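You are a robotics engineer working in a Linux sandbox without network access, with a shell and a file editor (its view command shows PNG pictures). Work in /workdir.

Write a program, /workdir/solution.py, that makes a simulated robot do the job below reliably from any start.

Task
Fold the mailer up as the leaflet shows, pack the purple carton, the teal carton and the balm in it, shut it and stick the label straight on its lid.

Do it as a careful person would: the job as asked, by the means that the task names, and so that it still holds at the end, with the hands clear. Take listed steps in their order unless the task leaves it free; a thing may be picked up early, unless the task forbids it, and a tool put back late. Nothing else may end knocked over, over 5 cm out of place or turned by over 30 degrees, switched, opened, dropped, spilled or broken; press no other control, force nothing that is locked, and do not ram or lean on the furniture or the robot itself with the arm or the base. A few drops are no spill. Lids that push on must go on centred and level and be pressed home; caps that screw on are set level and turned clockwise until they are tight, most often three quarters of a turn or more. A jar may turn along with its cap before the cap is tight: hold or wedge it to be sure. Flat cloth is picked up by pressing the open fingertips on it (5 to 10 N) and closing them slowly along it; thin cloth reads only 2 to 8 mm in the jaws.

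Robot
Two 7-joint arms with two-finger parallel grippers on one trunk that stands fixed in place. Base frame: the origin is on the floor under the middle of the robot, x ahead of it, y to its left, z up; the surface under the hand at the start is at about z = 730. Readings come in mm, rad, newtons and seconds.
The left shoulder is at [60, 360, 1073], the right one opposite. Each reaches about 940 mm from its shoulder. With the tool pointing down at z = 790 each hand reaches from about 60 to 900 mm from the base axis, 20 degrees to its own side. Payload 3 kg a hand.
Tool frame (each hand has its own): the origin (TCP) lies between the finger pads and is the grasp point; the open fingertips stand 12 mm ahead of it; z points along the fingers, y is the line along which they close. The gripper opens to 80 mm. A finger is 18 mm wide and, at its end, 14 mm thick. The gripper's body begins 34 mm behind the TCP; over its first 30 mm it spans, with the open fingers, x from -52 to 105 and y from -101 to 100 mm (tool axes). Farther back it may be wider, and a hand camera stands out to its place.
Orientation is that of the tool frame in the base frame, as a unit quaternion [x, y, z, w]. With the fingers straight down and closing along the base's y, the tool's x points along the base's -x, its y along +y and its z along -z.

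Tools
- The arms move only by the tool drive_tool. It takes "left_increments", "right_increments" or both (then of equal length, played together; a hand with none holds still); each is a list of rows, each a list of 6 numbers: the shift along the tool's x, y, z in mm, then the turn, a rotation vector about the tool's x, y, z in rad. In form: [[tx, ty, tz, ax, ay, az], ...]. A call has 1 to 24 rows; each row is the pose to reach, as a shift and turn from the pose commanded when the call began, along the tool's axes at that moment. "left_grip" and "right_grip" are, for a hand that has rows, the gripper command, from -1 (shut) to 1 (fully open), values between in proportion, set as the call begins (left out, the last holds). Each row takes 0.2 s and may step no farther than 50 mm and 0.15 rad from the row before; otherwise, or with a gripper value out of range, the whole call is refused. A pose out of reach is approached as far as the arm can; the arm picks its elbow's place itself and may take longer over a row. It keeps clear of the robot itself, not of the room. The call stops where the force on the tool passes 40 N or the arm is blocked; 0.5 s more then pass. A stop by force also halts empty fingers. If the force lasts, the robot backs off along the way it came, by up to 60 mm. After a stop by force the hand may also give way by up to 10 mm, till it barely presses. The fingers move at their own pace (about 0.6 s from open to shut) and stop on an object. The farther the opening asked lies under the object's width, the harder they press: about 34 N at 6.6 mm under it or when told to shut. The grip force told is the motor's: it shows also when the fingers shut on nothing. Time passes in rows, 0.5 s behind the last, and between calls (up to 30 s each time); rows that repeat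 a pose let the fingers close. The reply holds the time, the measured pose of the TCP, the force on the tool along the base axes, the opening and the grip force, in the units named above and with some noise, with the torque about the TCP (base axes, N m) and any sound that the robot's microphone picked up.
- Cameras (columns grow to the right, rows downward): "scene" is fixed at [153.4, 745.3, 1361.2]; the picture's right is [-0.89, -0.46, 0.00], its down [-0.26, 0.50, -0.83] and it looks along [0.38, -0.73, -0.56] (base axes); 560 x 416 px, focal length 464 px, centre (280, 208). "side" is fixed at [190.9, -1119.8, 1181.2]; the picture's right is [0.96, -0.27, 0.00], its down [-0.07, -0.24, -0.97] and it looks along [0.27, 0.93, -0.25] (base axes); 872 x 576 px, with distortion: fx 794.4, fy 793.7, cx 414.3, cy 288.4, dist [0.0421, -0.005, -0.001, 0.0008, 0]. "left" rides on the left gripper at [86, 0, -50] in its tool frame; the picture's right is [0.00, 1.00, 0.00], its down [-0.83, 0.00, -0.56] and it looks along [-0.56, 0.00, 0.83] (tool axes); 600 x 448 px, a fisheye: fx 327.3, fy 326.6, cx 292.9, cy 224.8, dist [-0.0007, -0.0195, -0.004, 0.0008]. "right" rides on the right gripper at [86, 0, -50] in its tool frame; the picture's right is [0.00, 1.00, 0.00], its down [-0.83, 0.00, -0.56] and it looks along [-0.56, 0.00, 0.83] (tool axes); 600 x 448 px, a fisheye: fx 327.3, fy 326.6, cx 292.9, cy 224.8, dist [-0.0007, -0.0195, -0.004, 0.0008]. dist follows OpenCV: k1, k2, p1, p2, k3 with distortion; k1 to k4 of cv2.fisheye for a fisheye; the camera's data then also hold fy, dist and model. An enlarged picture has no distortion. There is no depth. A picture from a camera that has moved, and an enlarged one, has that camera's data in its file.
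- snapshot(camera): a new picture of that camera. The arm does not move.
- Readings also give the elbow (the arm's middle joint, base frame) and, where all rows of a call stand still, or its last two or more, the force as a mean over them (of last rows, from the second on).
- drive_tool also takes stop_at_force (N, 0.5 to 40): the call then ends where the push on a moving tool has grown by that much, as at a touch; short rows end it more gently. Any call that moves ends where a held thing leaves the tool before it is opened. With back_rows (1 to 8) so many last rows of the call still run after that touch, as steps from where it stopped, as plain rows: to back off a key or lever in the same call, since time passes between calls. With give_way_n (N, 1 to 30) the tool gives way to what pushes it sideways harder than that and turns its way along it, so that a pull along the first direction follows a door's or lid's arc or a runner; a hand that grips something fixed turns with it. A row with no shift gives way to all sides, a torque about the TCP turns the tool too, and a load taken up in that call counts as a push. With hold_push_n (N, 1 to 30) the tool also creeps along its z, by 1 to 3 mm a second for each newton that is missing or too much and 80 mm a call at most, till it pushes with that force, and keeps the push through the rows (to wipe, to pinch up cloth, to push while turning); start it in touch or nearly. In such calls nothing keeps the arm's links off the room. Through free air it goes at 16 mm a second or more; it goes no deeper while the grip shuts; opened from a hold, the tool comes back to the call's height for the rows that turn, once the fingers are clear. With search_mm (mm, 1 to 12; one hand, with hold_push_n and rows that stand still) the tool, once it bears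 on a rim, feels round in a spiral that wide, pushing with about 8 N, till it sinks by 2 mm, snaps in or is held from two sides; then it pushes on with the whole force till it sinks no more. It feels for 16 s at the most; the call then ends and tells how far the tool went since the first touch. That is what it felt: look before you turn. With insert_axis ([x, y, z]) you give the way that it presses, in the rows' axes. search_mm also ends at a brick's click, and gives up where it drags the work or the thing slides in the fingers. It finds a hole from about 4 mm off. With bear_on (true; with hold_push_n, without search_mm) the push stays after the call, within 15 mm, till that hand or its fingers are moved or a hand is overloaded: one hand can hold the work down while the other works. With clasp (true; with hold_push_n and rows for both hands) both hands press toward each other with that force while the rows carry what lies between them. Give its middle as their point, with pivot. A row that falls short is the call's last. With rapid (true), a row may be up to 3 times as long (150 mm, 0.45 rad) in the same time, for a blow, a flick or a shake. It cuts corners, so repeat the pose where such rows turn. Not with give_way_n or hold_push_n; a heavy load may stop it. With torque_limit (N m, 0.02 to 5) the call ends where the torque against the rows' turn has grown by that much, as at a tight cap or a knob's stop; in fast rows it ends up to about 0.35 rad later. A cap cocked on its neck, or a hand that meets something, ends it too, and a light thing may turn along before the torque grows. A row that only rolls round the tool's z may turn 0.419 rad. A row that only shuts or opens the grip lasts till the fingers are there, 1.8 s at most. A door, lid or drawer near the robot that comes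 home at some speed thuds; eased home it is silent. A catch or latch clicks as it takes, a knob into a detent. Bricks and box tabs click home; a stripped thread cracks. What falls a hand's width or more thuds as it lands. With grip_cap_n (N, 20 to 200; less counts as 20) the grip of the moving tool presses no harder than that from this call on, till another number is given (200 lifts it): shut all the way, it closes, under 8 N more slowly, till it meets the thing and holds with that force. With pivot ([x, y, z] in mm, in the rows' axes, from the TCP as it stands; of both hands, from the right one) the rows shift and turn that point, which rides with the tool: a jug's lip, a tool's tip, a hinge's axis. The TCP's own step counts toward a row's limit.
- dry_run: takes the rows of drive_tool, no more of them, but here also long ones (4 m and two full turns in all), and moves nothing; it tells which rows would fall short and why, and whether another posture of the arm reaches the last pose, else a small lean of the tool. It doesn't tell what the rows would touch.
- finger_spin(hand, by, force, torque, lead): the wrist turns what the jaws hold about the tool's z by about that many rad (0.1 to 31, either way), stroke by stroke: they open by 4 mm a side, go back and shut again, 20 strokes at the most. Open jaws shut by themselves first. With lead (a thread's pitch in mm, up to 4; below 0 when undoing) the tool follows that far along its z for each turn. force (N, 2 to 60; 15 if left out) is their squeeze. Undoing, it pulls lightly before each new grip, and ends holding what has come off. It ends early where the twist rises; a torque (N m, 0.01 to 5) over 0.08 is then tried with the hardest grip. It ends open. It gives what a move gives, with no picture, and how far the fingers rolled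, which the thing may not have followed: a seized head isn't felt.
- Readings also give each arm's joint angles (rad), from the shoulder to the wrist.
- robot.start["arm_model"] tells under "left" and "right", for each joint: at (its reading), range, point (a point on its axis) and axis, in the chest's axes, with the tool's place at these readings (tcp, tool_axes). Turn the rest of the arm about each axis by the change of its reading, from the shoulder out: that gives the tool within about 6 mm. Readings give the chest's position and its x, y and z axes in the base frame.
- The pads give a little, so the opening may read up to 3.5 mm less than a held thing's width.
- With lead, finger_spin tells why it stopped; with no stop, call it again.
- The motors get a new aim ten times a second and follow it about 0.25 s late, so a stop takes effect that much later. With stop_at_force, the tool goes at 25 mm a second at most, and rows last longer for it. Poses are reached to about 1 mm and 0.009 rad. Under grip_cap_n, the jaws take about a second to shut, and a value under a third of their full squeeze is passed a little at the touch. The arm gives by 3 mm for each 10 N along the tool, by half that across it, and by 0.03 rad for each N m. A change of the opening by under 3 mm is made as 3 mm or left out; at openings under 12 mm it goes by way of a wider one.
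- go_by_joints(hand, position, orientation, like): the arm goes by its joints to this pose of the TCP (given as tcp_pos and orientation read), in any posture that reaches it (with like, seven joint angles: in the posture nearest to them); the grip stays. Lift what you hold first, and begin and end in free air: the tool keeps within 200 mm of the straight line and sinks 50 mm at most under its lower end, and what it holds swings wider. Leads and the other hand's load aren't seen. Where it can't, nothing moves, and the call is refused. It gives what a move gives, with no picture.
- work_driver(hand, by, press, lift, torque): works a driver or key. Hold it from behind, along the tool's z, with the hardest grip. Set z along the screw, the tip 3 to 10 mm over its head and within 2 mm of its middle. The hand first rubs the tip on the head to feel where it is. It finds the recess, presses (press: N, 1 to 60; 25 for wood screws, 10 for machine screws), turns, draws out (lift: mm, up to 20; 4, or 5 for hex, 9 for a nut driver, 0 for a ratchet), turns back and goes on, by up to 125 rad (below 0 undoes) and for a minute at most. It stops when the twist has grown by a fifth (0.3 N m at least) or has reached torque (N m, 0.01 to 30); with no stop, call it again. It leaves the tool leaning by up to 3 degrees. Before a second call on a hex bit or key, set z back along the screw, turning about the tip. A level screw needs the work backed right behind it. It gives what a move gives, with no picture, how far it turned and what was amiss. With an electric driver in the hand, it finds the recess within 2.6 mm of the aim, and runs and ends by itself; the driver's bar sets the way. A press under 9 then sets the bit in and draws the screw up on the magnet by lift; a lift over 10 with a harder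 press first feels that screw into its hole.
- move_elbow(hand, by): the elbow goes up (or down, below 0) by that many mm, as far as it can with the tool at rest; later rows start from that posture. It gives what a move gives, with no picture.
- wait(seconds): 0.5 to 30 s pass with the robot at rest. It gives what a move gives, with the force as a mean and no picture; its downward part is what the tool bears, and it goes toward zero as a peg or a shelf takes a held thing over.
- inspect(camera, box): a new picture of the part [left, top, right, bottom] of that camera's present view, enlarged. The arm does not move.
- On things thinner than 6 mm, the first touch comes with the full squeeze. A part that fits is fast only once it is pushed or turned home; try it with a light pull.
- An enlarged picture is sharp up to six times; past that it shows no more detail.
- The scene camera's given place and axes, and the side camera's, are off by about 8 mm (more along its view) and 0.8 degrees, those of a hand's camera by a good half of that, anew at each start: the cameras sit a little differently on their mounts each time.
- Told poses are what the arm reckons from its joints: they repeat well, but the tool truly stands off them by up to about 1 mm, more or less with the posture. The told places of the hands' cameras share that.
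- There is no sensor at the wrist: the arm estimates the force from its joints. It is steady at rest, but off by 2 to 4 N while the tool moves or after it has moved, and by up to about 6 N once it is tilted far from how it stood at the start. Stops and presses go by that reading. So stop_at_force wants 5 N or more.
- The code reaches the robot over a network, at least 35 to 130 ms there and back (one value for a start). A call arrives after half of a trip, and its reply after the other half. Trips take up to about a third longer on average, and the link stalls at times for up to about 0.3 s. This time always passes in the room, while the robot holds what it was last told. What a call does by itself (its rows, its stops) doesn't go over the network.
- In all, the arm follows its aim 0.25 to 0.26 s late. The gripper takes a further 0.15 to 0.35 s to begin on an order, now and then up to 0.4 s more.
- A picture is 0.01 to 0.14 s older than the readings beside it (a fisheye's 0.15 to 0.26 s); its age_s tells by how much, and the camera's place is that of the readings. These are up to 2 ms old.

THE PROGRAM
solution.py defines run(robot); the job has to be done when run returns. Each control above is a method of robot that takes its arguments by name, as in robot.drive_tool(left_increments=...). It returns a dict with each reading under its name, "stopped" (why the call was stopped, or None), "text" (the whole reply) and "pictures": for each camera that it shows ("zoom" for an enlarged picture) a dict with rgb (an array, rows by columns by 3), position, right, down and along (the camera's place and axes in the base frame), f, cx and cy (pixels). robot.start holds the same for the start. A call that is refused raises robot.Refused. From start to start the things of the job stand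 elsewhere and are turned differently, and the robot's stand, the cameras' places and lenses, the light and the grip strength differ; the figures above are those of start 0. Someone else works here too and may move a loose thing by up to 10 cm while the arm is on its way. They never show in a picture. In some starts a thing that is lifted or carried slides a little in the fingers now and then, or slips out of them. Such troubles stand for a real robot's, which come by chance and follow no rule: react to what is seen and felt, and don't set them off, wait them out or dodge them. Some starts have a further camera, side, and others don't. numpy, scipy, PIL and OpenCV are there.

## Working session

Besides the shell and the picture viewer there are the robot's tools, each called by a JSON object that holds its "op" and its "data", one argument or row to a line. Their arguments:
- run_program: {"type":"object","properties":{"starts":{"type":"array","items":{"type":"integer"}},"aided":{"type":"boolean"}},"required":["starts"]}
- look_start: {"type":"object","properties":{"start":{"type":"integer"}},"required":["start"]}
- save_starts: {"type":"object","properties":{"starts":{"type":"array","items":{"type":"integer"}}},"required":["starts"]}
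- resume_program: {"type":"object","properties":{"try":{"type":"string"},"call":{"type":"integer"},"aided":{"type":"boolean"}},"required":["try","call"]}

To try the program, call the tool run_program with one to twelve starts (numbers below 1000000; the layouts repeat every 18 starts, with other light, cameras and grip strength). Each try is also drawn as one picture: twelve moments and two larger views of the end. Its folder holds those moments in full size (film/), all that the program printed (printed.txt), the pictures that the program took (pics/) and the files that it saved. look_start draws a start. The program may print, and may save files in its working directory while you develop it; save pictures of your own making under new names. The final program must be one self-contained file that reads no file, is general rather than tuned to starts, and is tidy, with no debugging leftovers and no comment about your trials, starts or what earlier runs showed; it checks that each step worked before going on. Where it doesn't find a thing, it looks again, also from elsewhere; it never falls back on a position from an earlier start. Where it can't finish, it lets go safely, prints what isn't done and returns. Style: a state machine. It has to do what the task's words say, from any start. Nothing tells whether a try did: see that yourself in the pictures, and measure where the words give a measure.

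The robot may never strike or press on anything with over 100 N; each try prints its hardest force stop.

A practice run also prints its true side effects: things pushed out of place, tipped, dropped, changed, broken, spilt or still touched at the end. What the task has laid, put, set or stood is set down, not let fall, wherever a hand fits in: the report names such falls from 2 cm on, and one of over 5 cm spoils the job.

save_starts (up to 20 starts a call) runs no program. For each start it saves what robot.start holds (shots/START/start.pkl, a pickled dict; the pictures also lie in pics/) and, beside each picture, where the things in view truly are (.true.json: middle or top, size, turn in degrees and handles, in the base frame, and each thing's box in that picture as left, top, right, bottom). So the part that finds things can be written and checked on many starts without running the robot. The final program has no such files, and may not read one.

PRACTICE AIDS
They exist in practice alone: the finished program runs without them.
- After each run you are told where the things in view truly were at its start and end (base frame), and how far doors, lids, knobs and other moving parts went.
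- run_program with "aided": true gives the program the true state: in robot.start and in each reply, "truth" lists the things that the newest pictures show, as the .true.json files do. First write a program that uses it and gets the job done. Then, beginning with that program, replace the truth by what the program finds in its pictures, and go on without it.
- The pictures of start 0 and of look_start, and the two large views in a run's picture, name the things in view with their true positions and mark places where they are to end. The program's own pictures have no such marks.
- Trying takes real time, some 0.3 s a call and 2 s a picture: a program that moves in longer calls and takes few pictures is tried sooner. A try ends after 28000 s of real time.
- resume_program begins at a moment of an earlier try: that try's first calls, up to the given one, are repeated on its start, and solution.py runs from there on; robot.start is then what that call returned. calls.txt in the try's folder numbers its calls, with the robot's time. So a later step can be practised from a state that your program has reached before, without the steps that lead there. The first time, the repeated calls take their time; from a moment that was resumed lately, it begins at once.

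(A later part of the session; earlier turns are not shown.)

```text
truly, at the end (base frame, mm): mailer middle [456.0, 132.0, 731.0], turned -91.0 degrees; purple carton middle [458.0, 87.0, 746.0], turned 179.0 degrees; mailer inside top [460.0, 132.0, 733.0], turned -91.0 degrees; teal carton middle [457.0, 134.0, 746.0], turned 179.0 degrees; balm middle [457.0, 182.0, 744.0], turned -180.0 degrees; label middle [457.0, 116.0, 794.0], turned -90.0 degrees; mailer right wall top middle [455.0, 37.0, 795.0], turned to 87.7 degrees (shut 90.0, open 0.0); mailer left wall top middle [456.0, 227.0, 795.0], turned to 89.3 degrees (shut 90.0, open 0.0); label feeder middle [417.0, -151.0, 767.0], turned -62.0 degrees; mailer left lid wing middle [457.0, 219.0, 769.0], turned to 89.3 degrees (shut 90.0, open 0.0); mailer right back ear middle [488.0, 37.0, 761.0], turned to 89.6 degrees (shut 90.0, open 0.0); mailer right outer wall middle [455.0, 34.0, 763.0], turned to 89.6 degrees (shut 90.0, open 0.0); mailer left outer wall middle [456.0, 231.0, 763.0], turned to 89.6 degrees (shut 90.0, open 0.0); mailer left back ear middle [490.0, 227.0, 761.0], turned to 89.5 degrees (shut 90.0, open 0.0); mailer right lid wing middle [456.0, 47.0, 769.0], turned to 95.7 degrees (shut 90.0, open 0.0); mailer right inner wall middle [455.0, 41.0, 764.0], turned to 91.6 degrees (shut 90.0, open 0.0)
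truly, parts that move: mailer front wall turns from 90 (shut) to 0 (open) degrees: 0 at the start, 0 to 145.6 on the way, 89.3 at the end; mailer left front ear turns from 90 (shut) to 0 (open) degrees: 0.4 at the start, -10.3 to 138 on the way, 89.5 at the end; mailer right inner wall turns from 90 (shut) to 0 (open) degrees: 0 at the start, 0 to 109.1 on the way, 91.6 at the end; mailer right front ear turns from 90 (shut) to 0 (open) degrees: 0.5 at the start, -25.5 to 137.3 on the way, 89.5 at the end; mailer right wall top turns from 90 (shut) to 0 (open) degrees: 0 at the start, 0 to 98.2 on the way, 87.7 at the end; mailer left outer wall turns from 90 (shut) to 0 (open) degrees: 0.1 at the start, -0.1 to 90.4 on the way, 89.6 at the end; mailer left wall top turns from 90 (shut) to 0 (open) degrees: 0.8 at the start, -0.2 to 98.7 on the way, 89.3 at the end; mailer right outer wall turns from 90 (shut) to 0 (open) degrees: -0 at the start, -1.1 to 90.4 on the way, 89.6 at the end

start 288: the program ran to its end; ended at 819 s after 497 calls; force stops 1, the hardest at 40 N; side effects: none; picture: runs/134_start288/film.png
truly, at the start (base frame, mm): mailer middle [529.0, 148.0, 731.0], turned -106.0 degrees; purple carton middle [774.0, -134.0, 749.0], turned -12.0 degrees; mailer inside top [533.0, 146.0, 733.0], turned -106.0 degrees; teal carton middle [760.0, -189.0, 749.0], turned -15.0 degrees; balm middle [746.0, -243.0, 747.0], turned -18.0 degrees; label middle [410.0, -187.0, 805.0], turned -76.0 degrees; label feeder middle [447.0, -178.0, 767.0], turned -76.0 degrees; mailer left outer wall middle [565.0, 272.0, 731.0], turned to 0.0 degrees (shut 90.0, open 0.0); mailer left wall top middle [575.0, 306.0, 731.0], turned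 to 0.0 degrees (shut 90.0, open 0.0); mailer left back ear middle [651.0, 239.0, 731.0], turned to 0.0 degrees (shut 90.0, open 0.0); mailer back wall middle [618.0, 121.0, 731.0], turned to -0.0 degrees (shut 90.0, open 0.0); mailer left front ear middle [475.0, 291.0, 731.0], turned to -0.0 degrees (shut 90.0, open 0.0); mailer left inner wall middle [585.0, 339.0, 731.0], turned to 0.0 degrees (shut 90.0, open 0.0); mailer front wall middle [440.0, 174.0, 731.0], turned to 0.0 degrees (shut 90.0, open 0.0); swatch stick middle [624.0, -368.0, 748.0], turned 89.0 degrees; mailer left lid wing middle [738.0, 202.0, 731.0], turned to 0.0 degrees (shut 90.0, open 0.0)
truly, at the end (base frame, mm): mailer middle [458.0, 133.0, 731.0], turned -90.0 degrees; purple carton middle [459.0, 87.0, 746.0], turned 0.0 degrees; mailer inside top [462.0, 133.0, 733.0], turned -90.0 degrees; teal carton middle [459.0, 134.0, 746.0], turned 0.0 degrees; balm middle [458.0, 183.0, 744.0], turned 0.0 degrees; label middle [463.0, 115.0, 794.0], turned -90.0 degrees; mailer left wall top middle [459.0, 229.0, 795.0], turned to 85.6 degrees (shut 90.0, open 0.0); mailer right wall top middle [458.0, 38.0, 795.0], turned to 85.5 degrees (shut 90.0, open 0.0); mailer left lid wing middle [460.0, 221.0, 769.0], turned to 89.4 degrees (shut 90.0, open 0.0); mailer left outer wall middle [459.0, 232.0, 763.0], turned to 89.6 degrees (shut 90.0, open 0.0); mailer right outer wall middle [458.0, 35.0, 763.0], turned to 89.6 degrees (shut 90.0, open 0.0); mailer left back ear middle [493.0, 228.0, 761.0], turned to 89.6 degrees (shut 90.0, open 0.0); mailer right back ear middle [491.0, 38.0, 761.0], turned to 89.6 degrees (shut 90.0, open 0.0); mailer right lid wing middle [459.0, 48.0, 769.0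], turned to 94.8 degrees (shut 90.0, open 0.0); label feeder middle [447.0, -178.0, 767.0], turned -76.0 degrees; mailer left inner wall middle [459.0, 225.0, 764.0], turned to 93.7 degrees (shut 90.0, open 0.0)
truly, parts that move: mailer left outer wall turns from 90 (shut) to 0 (open) degrees: 0 at the start, 0 to 90.4 on the way, 89.6 at the end; mailer left wall top turns from 90 (shut) to 0 (open) degrees: 0 at the start, -0.2 to 98.7 on the way, 85.6 at the end; mailer left back ear turns from 90 (shut) to 0 (open) degrees: 0 at the start, -6.8 to 139.9 on the way, 89.6 at the end; mailer back wall turns from 90 (shut) to 0 (open) degrees: -0 at the start, -0 to 138.1 on the way, 90.7 at the end; mailer left front ear turns from 90 (shut) to 0 (open) degrees: -0 at the start, -9.9 to 138 on the way, 89.5 at the end; mailer left inner wall turns from 90 (shut) to 0 (open) degrees: 0 at the start, 0 to 102.6 on the way, 93.7 at the end; mailer front wall turns from 90 (shut) to 0 (open) degrees: 0 at the start, 0 to 145.3 on the way, 89.4 at the end; mailer left lid wing turns from 90 (shut) to 0 (open) degrees: 0 at the start, 0 to 171.4 on the way, 89.4 at the end

start 289: the program ran to its end; ended at 861 s after 519 calls; force stops 0; side effects: none; picture: runs/134_start289/film.png
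truly, at the start (base frame, mm): mailer middle [431.0, 87.0, 731.0], turned -102.0 degrees; purple carton middle [580.0, -269.0, 749.0], turned 84.0 degrees; mailer inside top [435.0, 87.0, 733.0], turned -102.0 degrees; teal carton middle [636.0, -277.0, 749.0], turned 82.0 degrees; balm middle [691.0, -285.0, 747.0], turned 79.0 degrees; label middle [369.0, -285.0, 805.0], turned -120.0 degrees; label feeder middle [402.0, -304.0, 767.0], turned -120.0 degrees; swatch stick middle [524.0, -468.0, 748.0], turned 89.0 degrees; swatch stick middle [558.0, -468.0, 748.0], turned 90.0 degrees; swatch stick middle [592.0, -468.0, 748.0], turned 91.0 degrees; swatch stick middle [629.0, -468.0, 748.0], turned 89.0 degrees; stick rest middle [610.0, -470.0, 737.0], turned -90.0 degrees; goods board middle [636.0, -277.0, 733.0], turned 82.0 degrees; swatch stick middle [663.0, -468.0, 748.0], turned 90.0 degrees; swatch stick middle [697.0, -468.0, 748.0], turned 91.0 degrees; mailer front wall middle [341.0, 106.0, 731.0], turned to 0.0 degrees (shut 90.0, open 0.0)
truly, at the end (base frame, mm): mailer middle [451.0, 121.0, 731.0], turned -91.0 degrees; purple carton middle [453.0, 74.0, 746.0], turned -1.0 degrees; mailer inside top [455.0, 121.0, 733.0], turned -91.0 degrees; teal carton middle [453.0, 121.0, 746.0], turned 0.0 degrees; balm middle [452.0, 170.0, 744.0], turned 0.0 degrees; label middle [451.0, 104.0, 794.0], turned -91.0 degrees; mailer left wall top middle [453.0, 216.0, 795.0], turned to 80.9 degrees (shut 90.0, open 0.0); mailer right wall top middle [450.0, 26.0, 795.0], turned to 81.0 degrees (shut 90.0, open 0.0); pink towel middle [507.0, 385.0, 753.0], its own corners [[564.0, 473.0, 733.0], [452.0, 399.0, 732.0], [385.0, 333.0, 733.0],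 [675.0, 394.0, 733.0]], 31% lying open; mailer left lid wing middle [454.0, 208.0, 769.0], turned to 89.8 degrees (shut 90.0, open 0.0); mailer left outer wall middle [453.0, 219.0, 763.0], turned to 89.6 degrees (shut 90.0, open 0.0); mailer left back ear middle [487.0, 215.0, 761.0], turned to 89.6 degrees (shut 90.0, open 0.0); mailer right back ear middle [483.0, 25.0, 761.0], turned to 89.6 degrees (shut 90.0, open 0.0); mailer right outer wall middle [450.0, 22.0, 763.0], turned to 89.6 degrees (shut 90.0, open 0.0); mailer left inner wall middle [453.0, 212.0, 765.0], turned to 98.4 degrees (shut 90.0, open 0.0); mailer right lid wing middle [451.0, 36.0, 769.0], turned to 95.4 degrees (shut 90.0, open 0.0)
truly, parts that move: mailer front wall turns from 90 (shut) to 0 (open) degrees: 0 at the start, 0 to 146.9 on the way, 89.4 at the end; mailer right inner wall turns from 90 (shut) to 0 (open) degrees: -0 at the start, -0.1 to 108.9 on the way, 98.2 at the end; mailer right wall top turns from 90 (shut) to 0 (open) degrees: -0 at the start, -0.1 to 98.6 on the way, 81 at the end; mailer right outer wall turns from 90 (shut) to 0 (open) degrees: 0 at the start, -2.4 to 90.4 on the way, 89.6 at the end; mailer left front ear turns from 90 (shut) to 0 (open) degrees: -0 at the start, -12.4 to 138.7 on the way, 89.5 at the end; mailer left wall top turns from 90 (shut) to 0 (open) degrees: 0.2 at the start, -0.2 to 98.8 on the way, 80.9 at the end; mailer left inner wall turns from 90 (shut) to 0 (open) degrees: 0.2 at the start, 0 to 103 on the way, 98.4 at the end; mailer left outer wall turns from 90 (shut) to 0 (open) degrees: 0.2 at the start, -0 to 90.4 on the way, 89.6 at the end

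start 290: the program ran to its end; ended at 882 s after 531 calls; force stops 0; side effects: none; picture: runs/134_start290/film.png
truly, at the start (base frame, mm): mailer middle [456.0, 146.0, 731.0], turned -96.0 degrees; purple carton middle [748.0, -180.0, 749.0], turned -102.0 degrees; mailer inside top [460.0, 145.0, 733.0], turned -96.0 degrees; teal carton middle [693.0, -165.0, 749.0], turned -105.0 degrees; balm middle [639.0, -151.0, 747.0], turned -108.0 degrees; label middle [453.0, -208.0, 805.0], turned -58.0 degrees; swatch stick middle [624.0, -368.0, 748.0], turned 89.0 degrees; swatch stick middle [658.0, -368.0, 748.0], turned 90.0 degrees; mailer left lid wing middle [651.0, 237.0, 731.0], turned to 0.0 degrees (shut 90.0, open 0.0); swatch stick middle [692.0, -368.0, 748.0], turned 91.0 degrees; mailer lid middle [639.0, 127.0, 731.0], turned to -0.0 degrees (shut 90.0, open 0.0); mailer left back ear middle [559.0, 258.0, 731.0], turned to 0.0 degrees (shut 90.0, open 0.0); label feeder middle [486.0, -188.0, 767.0], turned -58.0 degrees; swatch stick middle [729.0, -368.0, 748.0], turned 89.0 degrees; mailer back wall middle [548.0, 136.0, 731.0], turned to -0.0 degrees (shut 90.0, open 0.0); stick rest middle [710.0, -370.0, 737.0], turned -90.0 degrees
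truly, at the end (base frame, mm): mailer middle [457.0, 134.0, 731.0], turned -90.0 degrees; purple carton middle [459.0, 85.0, 746.0], turned -179.0 degrees; mailer inside top [461.0, 134.0, 733.0], turned -90.0 degrees; teal carton middle [456.0, 134.0, 746.0], turned -180.0 degrees; balm middle [458.0, 182.0, 744.0], turned -180.0 degrees; label middle [462.0, 115.0, 794.0], turned -90.0 degrees; mailer left wall top middle [457.0, 229.0, 795.0], turned to 89.6 degrees (shut 90.0, open 0.0); mailer right wall top middle [457.0, 39.0, 795.0], turned to 87.4 degrees (shut 90.0, open 0.0); mailer left lid wing middle [457.0, 221.0, 769.0], turned to 89.6 degrees (shut 90.0, open 0.0); mailer left outer wall middle [457.0, 233.0, 763.0], turned to 89.6 degrees (shut 90.0, open 0.0); mailer left back ear middle [490.0, 229.0, 761.0], turned to 89.5 degrees (shut 90.0, open 0.0); mailer right outer wall middle [457.0, 36.0, 763.0], turned to 89.6 degrees (shut 90.0, open 0.0); label feeder middle [486.0, -188.0, 767.0], turned -58.0 degrees; mailer right back ear middle [490.0, 39.0, 761.0], turned to 89.6 degrees (shut 90.0, open 0.0); mailer right lid wing middle [457.0, 49.0, 769.0], turned to 94.8 degrees (shut 90.0, open 0.0); mailer left inner wall middle [457.0, 226.0, 764.0], turned to 89.7 degrees (shut 90.0, open 0.0)
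truly, parts that move: mailer left lid wing turns from 90 (shut) to 0 (open) degrees: 0 at the start, 0 to 170.3 on the way, 89.6 at the end; mailer lid turns from 90 (shut) to 0 (open) degrees: -0 at the start, -140 to 91.5 on the way, 91.5 at the end; mailer left back ear turns from 90 (shut) to 0 (open) degrees: 0 at the start, -7 to 139.9 on the way, 89.5 at the end; mailer back wall turns from 90 (shut) to 0 (open) degrees: -0 at the start, -0 to 138.2 on the way, 90.7 at the end; mailer left front ear turns from 90 (shut) to 0 (open) degrees: -0 at the start, -8.1 to 136.6 on the way, 89.5 at the end; mailer right inner wall turns from 90 (shut) to 0 (open) degrees: 0 at the start, 0 to 110.7 on the way, 91.9 at the end; mailer left outer wall turns from 90 (shut) to 0 (open) degrees: 0 at the start, -1.1 to 90.4 on the way, 89.6 at the end; mailer right wall top turns from 90 (shut) to 0 (open) degrees: 0 at the start, -0.2 to 97.9 on the way, 87.4 at the end
lay_in: the arm was stopped: stopped in row 4 (right hand): the held thing left the tool; the commanded pose is now the measured one

start 291: the program ran to its end; ended at 907 s after 570 calls; force stops 1, the hardest at 40 N; side effects: none; picture: runs/134_start291/film.png
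truly, at the start (base frame, mm): mailer middle [537.0, 90.0, 732.0], turned -95.0 degrees; purple carton middle [654.0, -221.0, 749.0], turned 93.0 degrees; mailer inside top [541.0, 89.0, 733.0], turned -95.0 degrees; teal carton middle [711.0, -220.0, 749.0], turned 91.0 degrees; balm middle [767.0, -219.0, 747.0], turned 88.0 degrees; label middle [420.0, -307.0, 805.0], turned -84.0 degrees; mailer left front ear middle [458.0, 220.0, 732.0], turned to 0.0 degrees (shut 90.0, open 0.0); mailer front wall middle [445.0, 98.0, 732.0], turned to 0.0 degrees (shut 90.0, open 0.0); mailer left outer wall middle [550.0, 219.0, 732.0], turned to 0.3 degrees (shut 90.0, open 0.0); mailer left wall top middle [553.0, 254.0, 732.0], turned to 0.8 degrees (shut 90.0, open 0.0); label feeder middle [457.0, -303.0, 767.0], turned -84.0 degrees; mailer left inner wall middle [556.0, 288.0, 733.0], turned to 0.7 degrees (shut 90.0, open 0.0); mailer left back ear middle [640.0, 203.0, 732.0], turned to -0.0 degrees (shut 90.0, open 0.0); mailer back wall middle [630.0, 81.0, 732.0], turned to -0.0 degrees (shut 90.0, open 0.0); mailer right front ear middle [434.0, -23.0, 732.0], turned to -0.0 degrees (shut 90.0, open 0.0); mailer right outer wall middle [525.0, -40.0, 732.0], turned to -0.0 degrees (shut 90.0, open 0.0)
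truly, at the end (base frame, mm): mailer middle [458.0, 117.0, 731.0], turned -90.0 degrees; purple carton middle [461.0, 68.0, 746.0], turned 2.0 degrees; mailer inside top [462.0, 117.0, 733.0], turned -90.0 degrees; teal carton middle [461.0, 117.0, 746.0], turned 1.0 degrees; balm middle [460.0, 166.0, 744.0], turned 1.0 degrees; label middle [461.0, 100.0, 794.0], turned -89.0 degrees; mailer left wall top middle [458.0, 213.0, 795.0], turned to 82.1 degrees (shut 90.0, open 0.0); mailer right wall top middle [458.0, 22.0, 795.0], turned to 82.6 degrees (shut 90.0, open 0.0); mailer left lid wing middle [458.0, 205.0, 769.0], turned to 89.4 degrees (shut 90.0, open 0.0); mailer left outer wall middle [458.0, 216.0, 763.0], turned to 89.6 degrees (shut 90.0, open 0.0); mailer left back ear middle [491.0, 213.0, 761.0], turned to 89.6 degrees (shut 90.0, open 0.0); mailer right outer wall middle [458.0, 19.0, 763.0], turned to 89.6 degrees (shut 90.0, open 0.0); mailer right back ear middle [492.0, 22.0, 761.0], turned to 89.6 degrees (shut 90.0, open 0.0); mailer right lid wing middle [459.0, 32.0, 769.0], turned to 94.8 degrees (shut 90.0, open 0.0); mailer left inner wall middle [458.0, 209.0, 764.0], turned to 97.2 degrees (shut 90.0, open 0.0); mailer right inner wall middle [458.0, 26.0, 764.0], turned to 96.7 degrees (shut 90.0, open 0.0)
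truly, parts that move: mailer left front ear turns from 90 (shut) to 0 (open) degrees: 0 at the start, -10.1 to 137.6 on the way, 89.5 at the end; mailer front wall turns from 90 (shut) to 0 (open) degrees: 0 at the start, 0 to 145.4 on the way, 89.4 at the end; mailer left outer wall turns from 90 (shut) to 0 (open) degrees: 0.3 at the start, -1.8 to 90.4 on the way, 89.6 at the end; mailer left wall top turns from 90 (shut) to 0 (open) degrees: 0.8 at the start, -0.1 to 98.6 on the way, 82.1 at the end; mailer left inner wall turns from 90 (shut) to 0 (open) degrees: 0.7 at the start, 0 to 103.7 on the way, 97.2 at the end; mailer left back ear turns from 90 (shut) to 0 (open) degrees: -0 at the start, -9 to 140.1 on the way, 89.6 at the end; mailer back wall turns from 90 (shut) to 0 (open) degrees: -0 at the start, -0 to 139.2 on the way, 90.7 at the end; mailer right front ear turns from 90 (shut) to 0 (open) degrees: -0 at the start, -24.9 to 138.7 on the way, 89.5 at the end

start 292: the program ran to its end; ended at 1095 s after 697 calls; force stops 0; side effects: none; picture: runs/134_start292/film.png
truly, at the start (base frame, mm): mailer middle [452.0, 220.0, 732.0], turned 18.0 degrees; purple carton middle [682.0, -126.0, 749.0], turned -138.0 degrees; mailer inside top [450.0, 223.0, 733.0], turned 18.0 degrees; teal carton middle [646.0, -83.0, 749.0], turned -140.0 degrees; balm middle [610.0, -40.0, 747.0], turned -143.0 degrees; label middle [395.0, -143.0, 805.0], turned -112.0 degrees; label feeder middle [430.0, -157.0, 767.0], turned -112.0 degrees; swatch stick middle [524.0, -318.0, 748.0], turned 89.0 degrees; mailer front wall middle [480.0, 131.0, 732.0], turned to -0.0 degrees (shut 90.0, open 0.0); swatch stick middle [558.0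, -318.0, 748.0], turned 90.0 degrees; mailer right outer wall middle [575.0, 259.0, 732.0], turned to -0.3 degrees (shut 90.0, open 0.0); swatch stick middle [591.0, -318.0, 748.0], turned 91.0 degrees; mailer back wall middle [423.0, 308.0, 732.0], turned to 0.7 degrees (shut 90.0, open 0.0); mailer right front ear middle [596.0, 170.0, 732.0], turned to -0.0 degrees (shut 90.0, open 0.0); mailer right wall top middle [609.0, 270.0, 732.0], turned to -0.0 degrees (shut 90.0, open 0.0); swatch stick middle [629.0, -318.0, 748.0], turned 89.0 degrees
truly, at the end (base frame, mm): mailer middle [453.0, 146.0, 731.0], turned -89.0 degrees; purple carton middle [456.0, 97.0, 746.0], turned -178.0 degrees; mailer inside top [457.0, 146.0, 733.0], turned -89.0 degrees; teal carton middle [456.0, 147.0, 746.0], turned -179.0 degrees; balm middle [453.0, 194.0, 744.0], turned -179.0 degrees; label middle [454.0, 129.0, 794.0], turned -89.0 degrees; mailer left wall top middle [452.0, 241.0, 795.0], turned to 89.6 degrees (shut 90.0, open 0.0); mailer right wall top middle [454.0, 51.0, 795.0], turned to 85.8 degrees (shut 90.0, open 0.0); mailer left lid wing middle [453.0, 233.0, 769.0], turned to 89.6 degrees (shut 90.0, open 0.0); mailer left back ear middle [485.0, 242.0, 761.0], turned to 89.5 degrees (shut 90.0, open 0.0); mailer left outer wall middle [452.0, 245.0, 763.0], turned to 89.6 degrees (shut 90.0, open 0.0); label feeder middle [430.0, -157.0, 767.0], turned -112.0 degrees; mailer right outer wall middle [454.0, 48.0, 763.0], turned to 89.6 degrees (shut 90.0, open 0.0); mailer right lid wing middle [454.0, 61.0, 769.0], turned to 94.9 degrees (shut 90.0, open 0.0); mailer right back ear middle [487.0, 51.0, 761.0], turned to 89.6 degrees (shut 90.0, open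 0.0); mailer left inner wall middle [452.0, 238.0, 764.0], turned to 89.7 degrees (shut 90.0, open 0.0)
truly, parts that move: mailer front wall turns from 90 (shut) to 0 (open) degrees: -0 at the start, -0 to 146.3 on the way, 89.4 at the end; mailer right outer wall turns from 90 (shut) to 0 (open) degrees: -0.3 at the start, -0.3 to 90.4 on the way, 89.6 at the end; mailer back wall turns from 90 (shut) to 0 (open) degrees: 0.7 at the start, -0 to 140.1 on the way, 90.7 at the end; mailer right front ear turns from 90 (shut) to 0 (open) degrees: -0 at the start, -27.4 to 138.5 on the way, 89.5 at the end; mailer right wall top turns from 90 (shut) to 0 (open) degrees: -0 at the start, -0.2 to 98.6 on the way, 85.8 at the end; mailer left back ear turns from 90 (shut) to 0 (open) degrees: 0 at the start, -10.9 to 140.3 on the way, 89.5 at the end; mailer lid turns from 90 (shut) to 0 (open) degrees: 1.2 at the start, -140 to 91.5 on the way, 91.5 at the end; mailer left outer wall turns from 90 (shut) to 0 (open) degrees: 0.2 at the start, -1.8 to 90.4 on the way, 89.6 at the end

start 293: the program ran to its end; ended at 851 s after 529 calls; force stops 0; side effects: none; picture: runs/134_start293/film.png
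truly, at the start (base frame, mm): mailer middle [439.0, 159.0, 731.0], turned -68.0 degrees; purple carton middle [555.0, -172.0, 749.0], turned 75.0 degrees; mailer inside top [442.0, 160.0, 733.0], turned -68.0 degrees; teal carton middle [610.0, -189.0, 749.0], turned 73.0 degrees; balm middle [663.0, -206.0, 747.0], turned 70.0 degrees; label middle [307.0, -256.0, 805.0], turned -74.0 degrees; swatch stick middle [524.0, -418.0, 748.0], turned 89.0 degrees; swatch stick middle [558.0, -418.0, 748.0], turned 90.0 degrees; swatch stick middle [592.0, -418.0, 748.0], turned 91.0 degrees; goods board middle [610.0, -189.0, 733.0], turned 73.0 degrees; label feeder middle [344.0, -245.0, 767.0], turned -74.0 degrees; swatch stick middle [629.0, -418.0, 748.0], turned 89.0 degrees; stick rest middle [610.0, -420.0, 737.0], turned -90.0 degrees; swatch stick middle [663.0, -418.0, 748.0], turned 90.0 degrees; swatch stick middle [697.0, -418.0, 748.0], turned 91.0 degrees; mailer right back ear middle [569.0, 80.0, 732.0], turned to 0.0 degrees (shut 90.0, open 0.0)
truly, at the end (base frame, mm): mailer middle [459.0, 115.0, 731.0], turned -89.0 degrees; purple carton middle [464.0, 65.0, 746.0], turned 2.0 degrees; mailer inside top [463.0, 115.0, 733.0], turned -89.0 degrees; teal carton middle [461.0, 115.0, 746.0], turned 1.0 degrees; balm middle [460.0, 164.0, 744.0], turned 1.0 degrees; label middle [460.0, 97.0, 794.0], turned -89.0 degrees; mailer left wall top middle [458.0, 210.0, 795.0], turned to 82.6 degrees (shut 90.0, open 0.0); mailer right wall top middle [460.0, 20.0, 795.0], turned to 81.6 degrees (shut 90.0, open 0.0); mailer left lid wing middle [459.0, 202.0, 769.0], turned to 89.7 degrees (shut 90.0, open 0.0); mailer left back ear middle [491.0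, 211.0, 761.0], turned to 89.6 degrees (shut 90.0, open 0.0); mailer left outer wall middle [458.0, 214.0, 763.0], turned to 89.6 degrees (shut 90.0, open 0.0); mailer right outer wall middle [460.0, 17.0, 763.0], turned to 89.6 degrees (shut 90.0, open 0.0); mailer right lid wing middle [461.0, 30.0, 769.0], turned to 93.7 degrees (shut 90.0, open 0.0); mailer right back ear middle [494.0, 20.0, 761.0], turned to 89.6 degrees (shut 90.0, open 0.0); mailer left inner wall middle [458.0, 206.0, 764.0], turned to 96.6 degrees (shut 90.0, open 0.0); mailer right inner wall middle [460.0, 24.0, 764.0], turned to 97.6 degrees (shut 90.0, open 0.0)
truly, parts that move: mailer right back ear turns from 90 (shut) to 0 (open) degrees: 0 at the start, -8.1 to 140.3 on the way, 89.6 at the end; mailer left outer wall turns from 90 (shut) to 0 (open) degrees: 0 at the start, -1.4 to 90.4 on the way, 89.6 at the end; mailer left wall top turns from 90 (shut) to 0 (open) degrees: 0 at the start, -0.1 to 98.7 on the way, 82.6 at the end; mailer left inner wall turns from 90 (shut) to 0 (open) degrees: 0 at the start, 0 to 103.5 on the way, 96.6 at the end; mailer left back ear turns from 90 (shut) to 0 (open) degrees: 0 at the start, -8.1 to 140.4 on the way, 89.6 at the end; mailer left front ear turns from 90 (shut) to 0 (open) degrees: -0 at the start, -11.4 to 136.9 on the way, 89.5 at the end; mailer right front ear turns from 90 (shut) to 0 (open) degrees: 0 at the start, -27 to 139.4 on the way, 89.5 at the end; mailer right inner wall turns from 90 (shut) to 0 (open) degrees: -0 at the start, -0 to 110.6 on the way, 97.6 at the end
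```

```bash
cd /workdir && cat runs/134_start283/printed.txt && cat runs/134_start282/printed.txt && wc -l src/*.py && ls runs/134_start283 runs/134_start283/film && ls runs/134_start283/pics | wc -l
```

```text
fold_wings: the mailer is not found
crease_side: the mailer is not found
crease_side: the mailer is not found
crease_side: the mailer is not found
crease_side: the mailer is not found
crease_side: the mailer is not found
crease_side: the mailer is not found
Gave up at the step crease_side. Not done: folding, packing the purple carton, packing the teal carton, packing the balm, shutting, labelling.
roll_side: the arm was stopped: stopped in row 2 (left hand): the held thing left the tool; the commanded pose is now the measured one
roll_side: the arm was stopped: stopped in row 8 (left hand): the force on the tool passed its limit at 46 N (the readings are from after the stop); the commanded pose is now the measured one
roll_side: the arm was stopped: stopped in row 6 (left hand): the force on the tool passed its limit at 43 N (the readings are from after the stop); the commanded pose is now the measured one
roll_side: the arm was stopped: stopped in row 7 (left hand): the force on the tool passed its limit at 42 N (the readings are from after the stop); the commanded pose is now the measured one
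roll_side: the arm was stopped: stopped in row 6 (left hand): the force on the tool passed its limit at 45 N (the readings are from after the stop); the commanded pose is now the measured one
roll_side: the arm was stopped: stopped in row 6 (left hand): the force on the tool passed its limit at 43 N (the readings are from after the stop); the commanded pose is now the measured one
Gave up at the step roll_side. Not done: folding, packing the purple carton, packing the teal carton, packing the balm, shutting, labelling.
  140 src/a_geometry.py
   75 src/b_card.py
  477 src/c_vision.py
  158 src/d_room.py
  170 src/e_arms.py
  110 src/f_poses.py
  904 src/g_job.py
 2034 total
runs/134_start283:
calls.txt
film
film.png
pics
printed.txt
solution.py

runs/134_start283/film:
00_0s.png
01_28s.png
02_49s.png
03_75s.png
04_100s.png
05_128s.png
06_158s.png
07_203s.png
08_255s.png
09_319s.png
10_396s.png
11_482s.png
204
```

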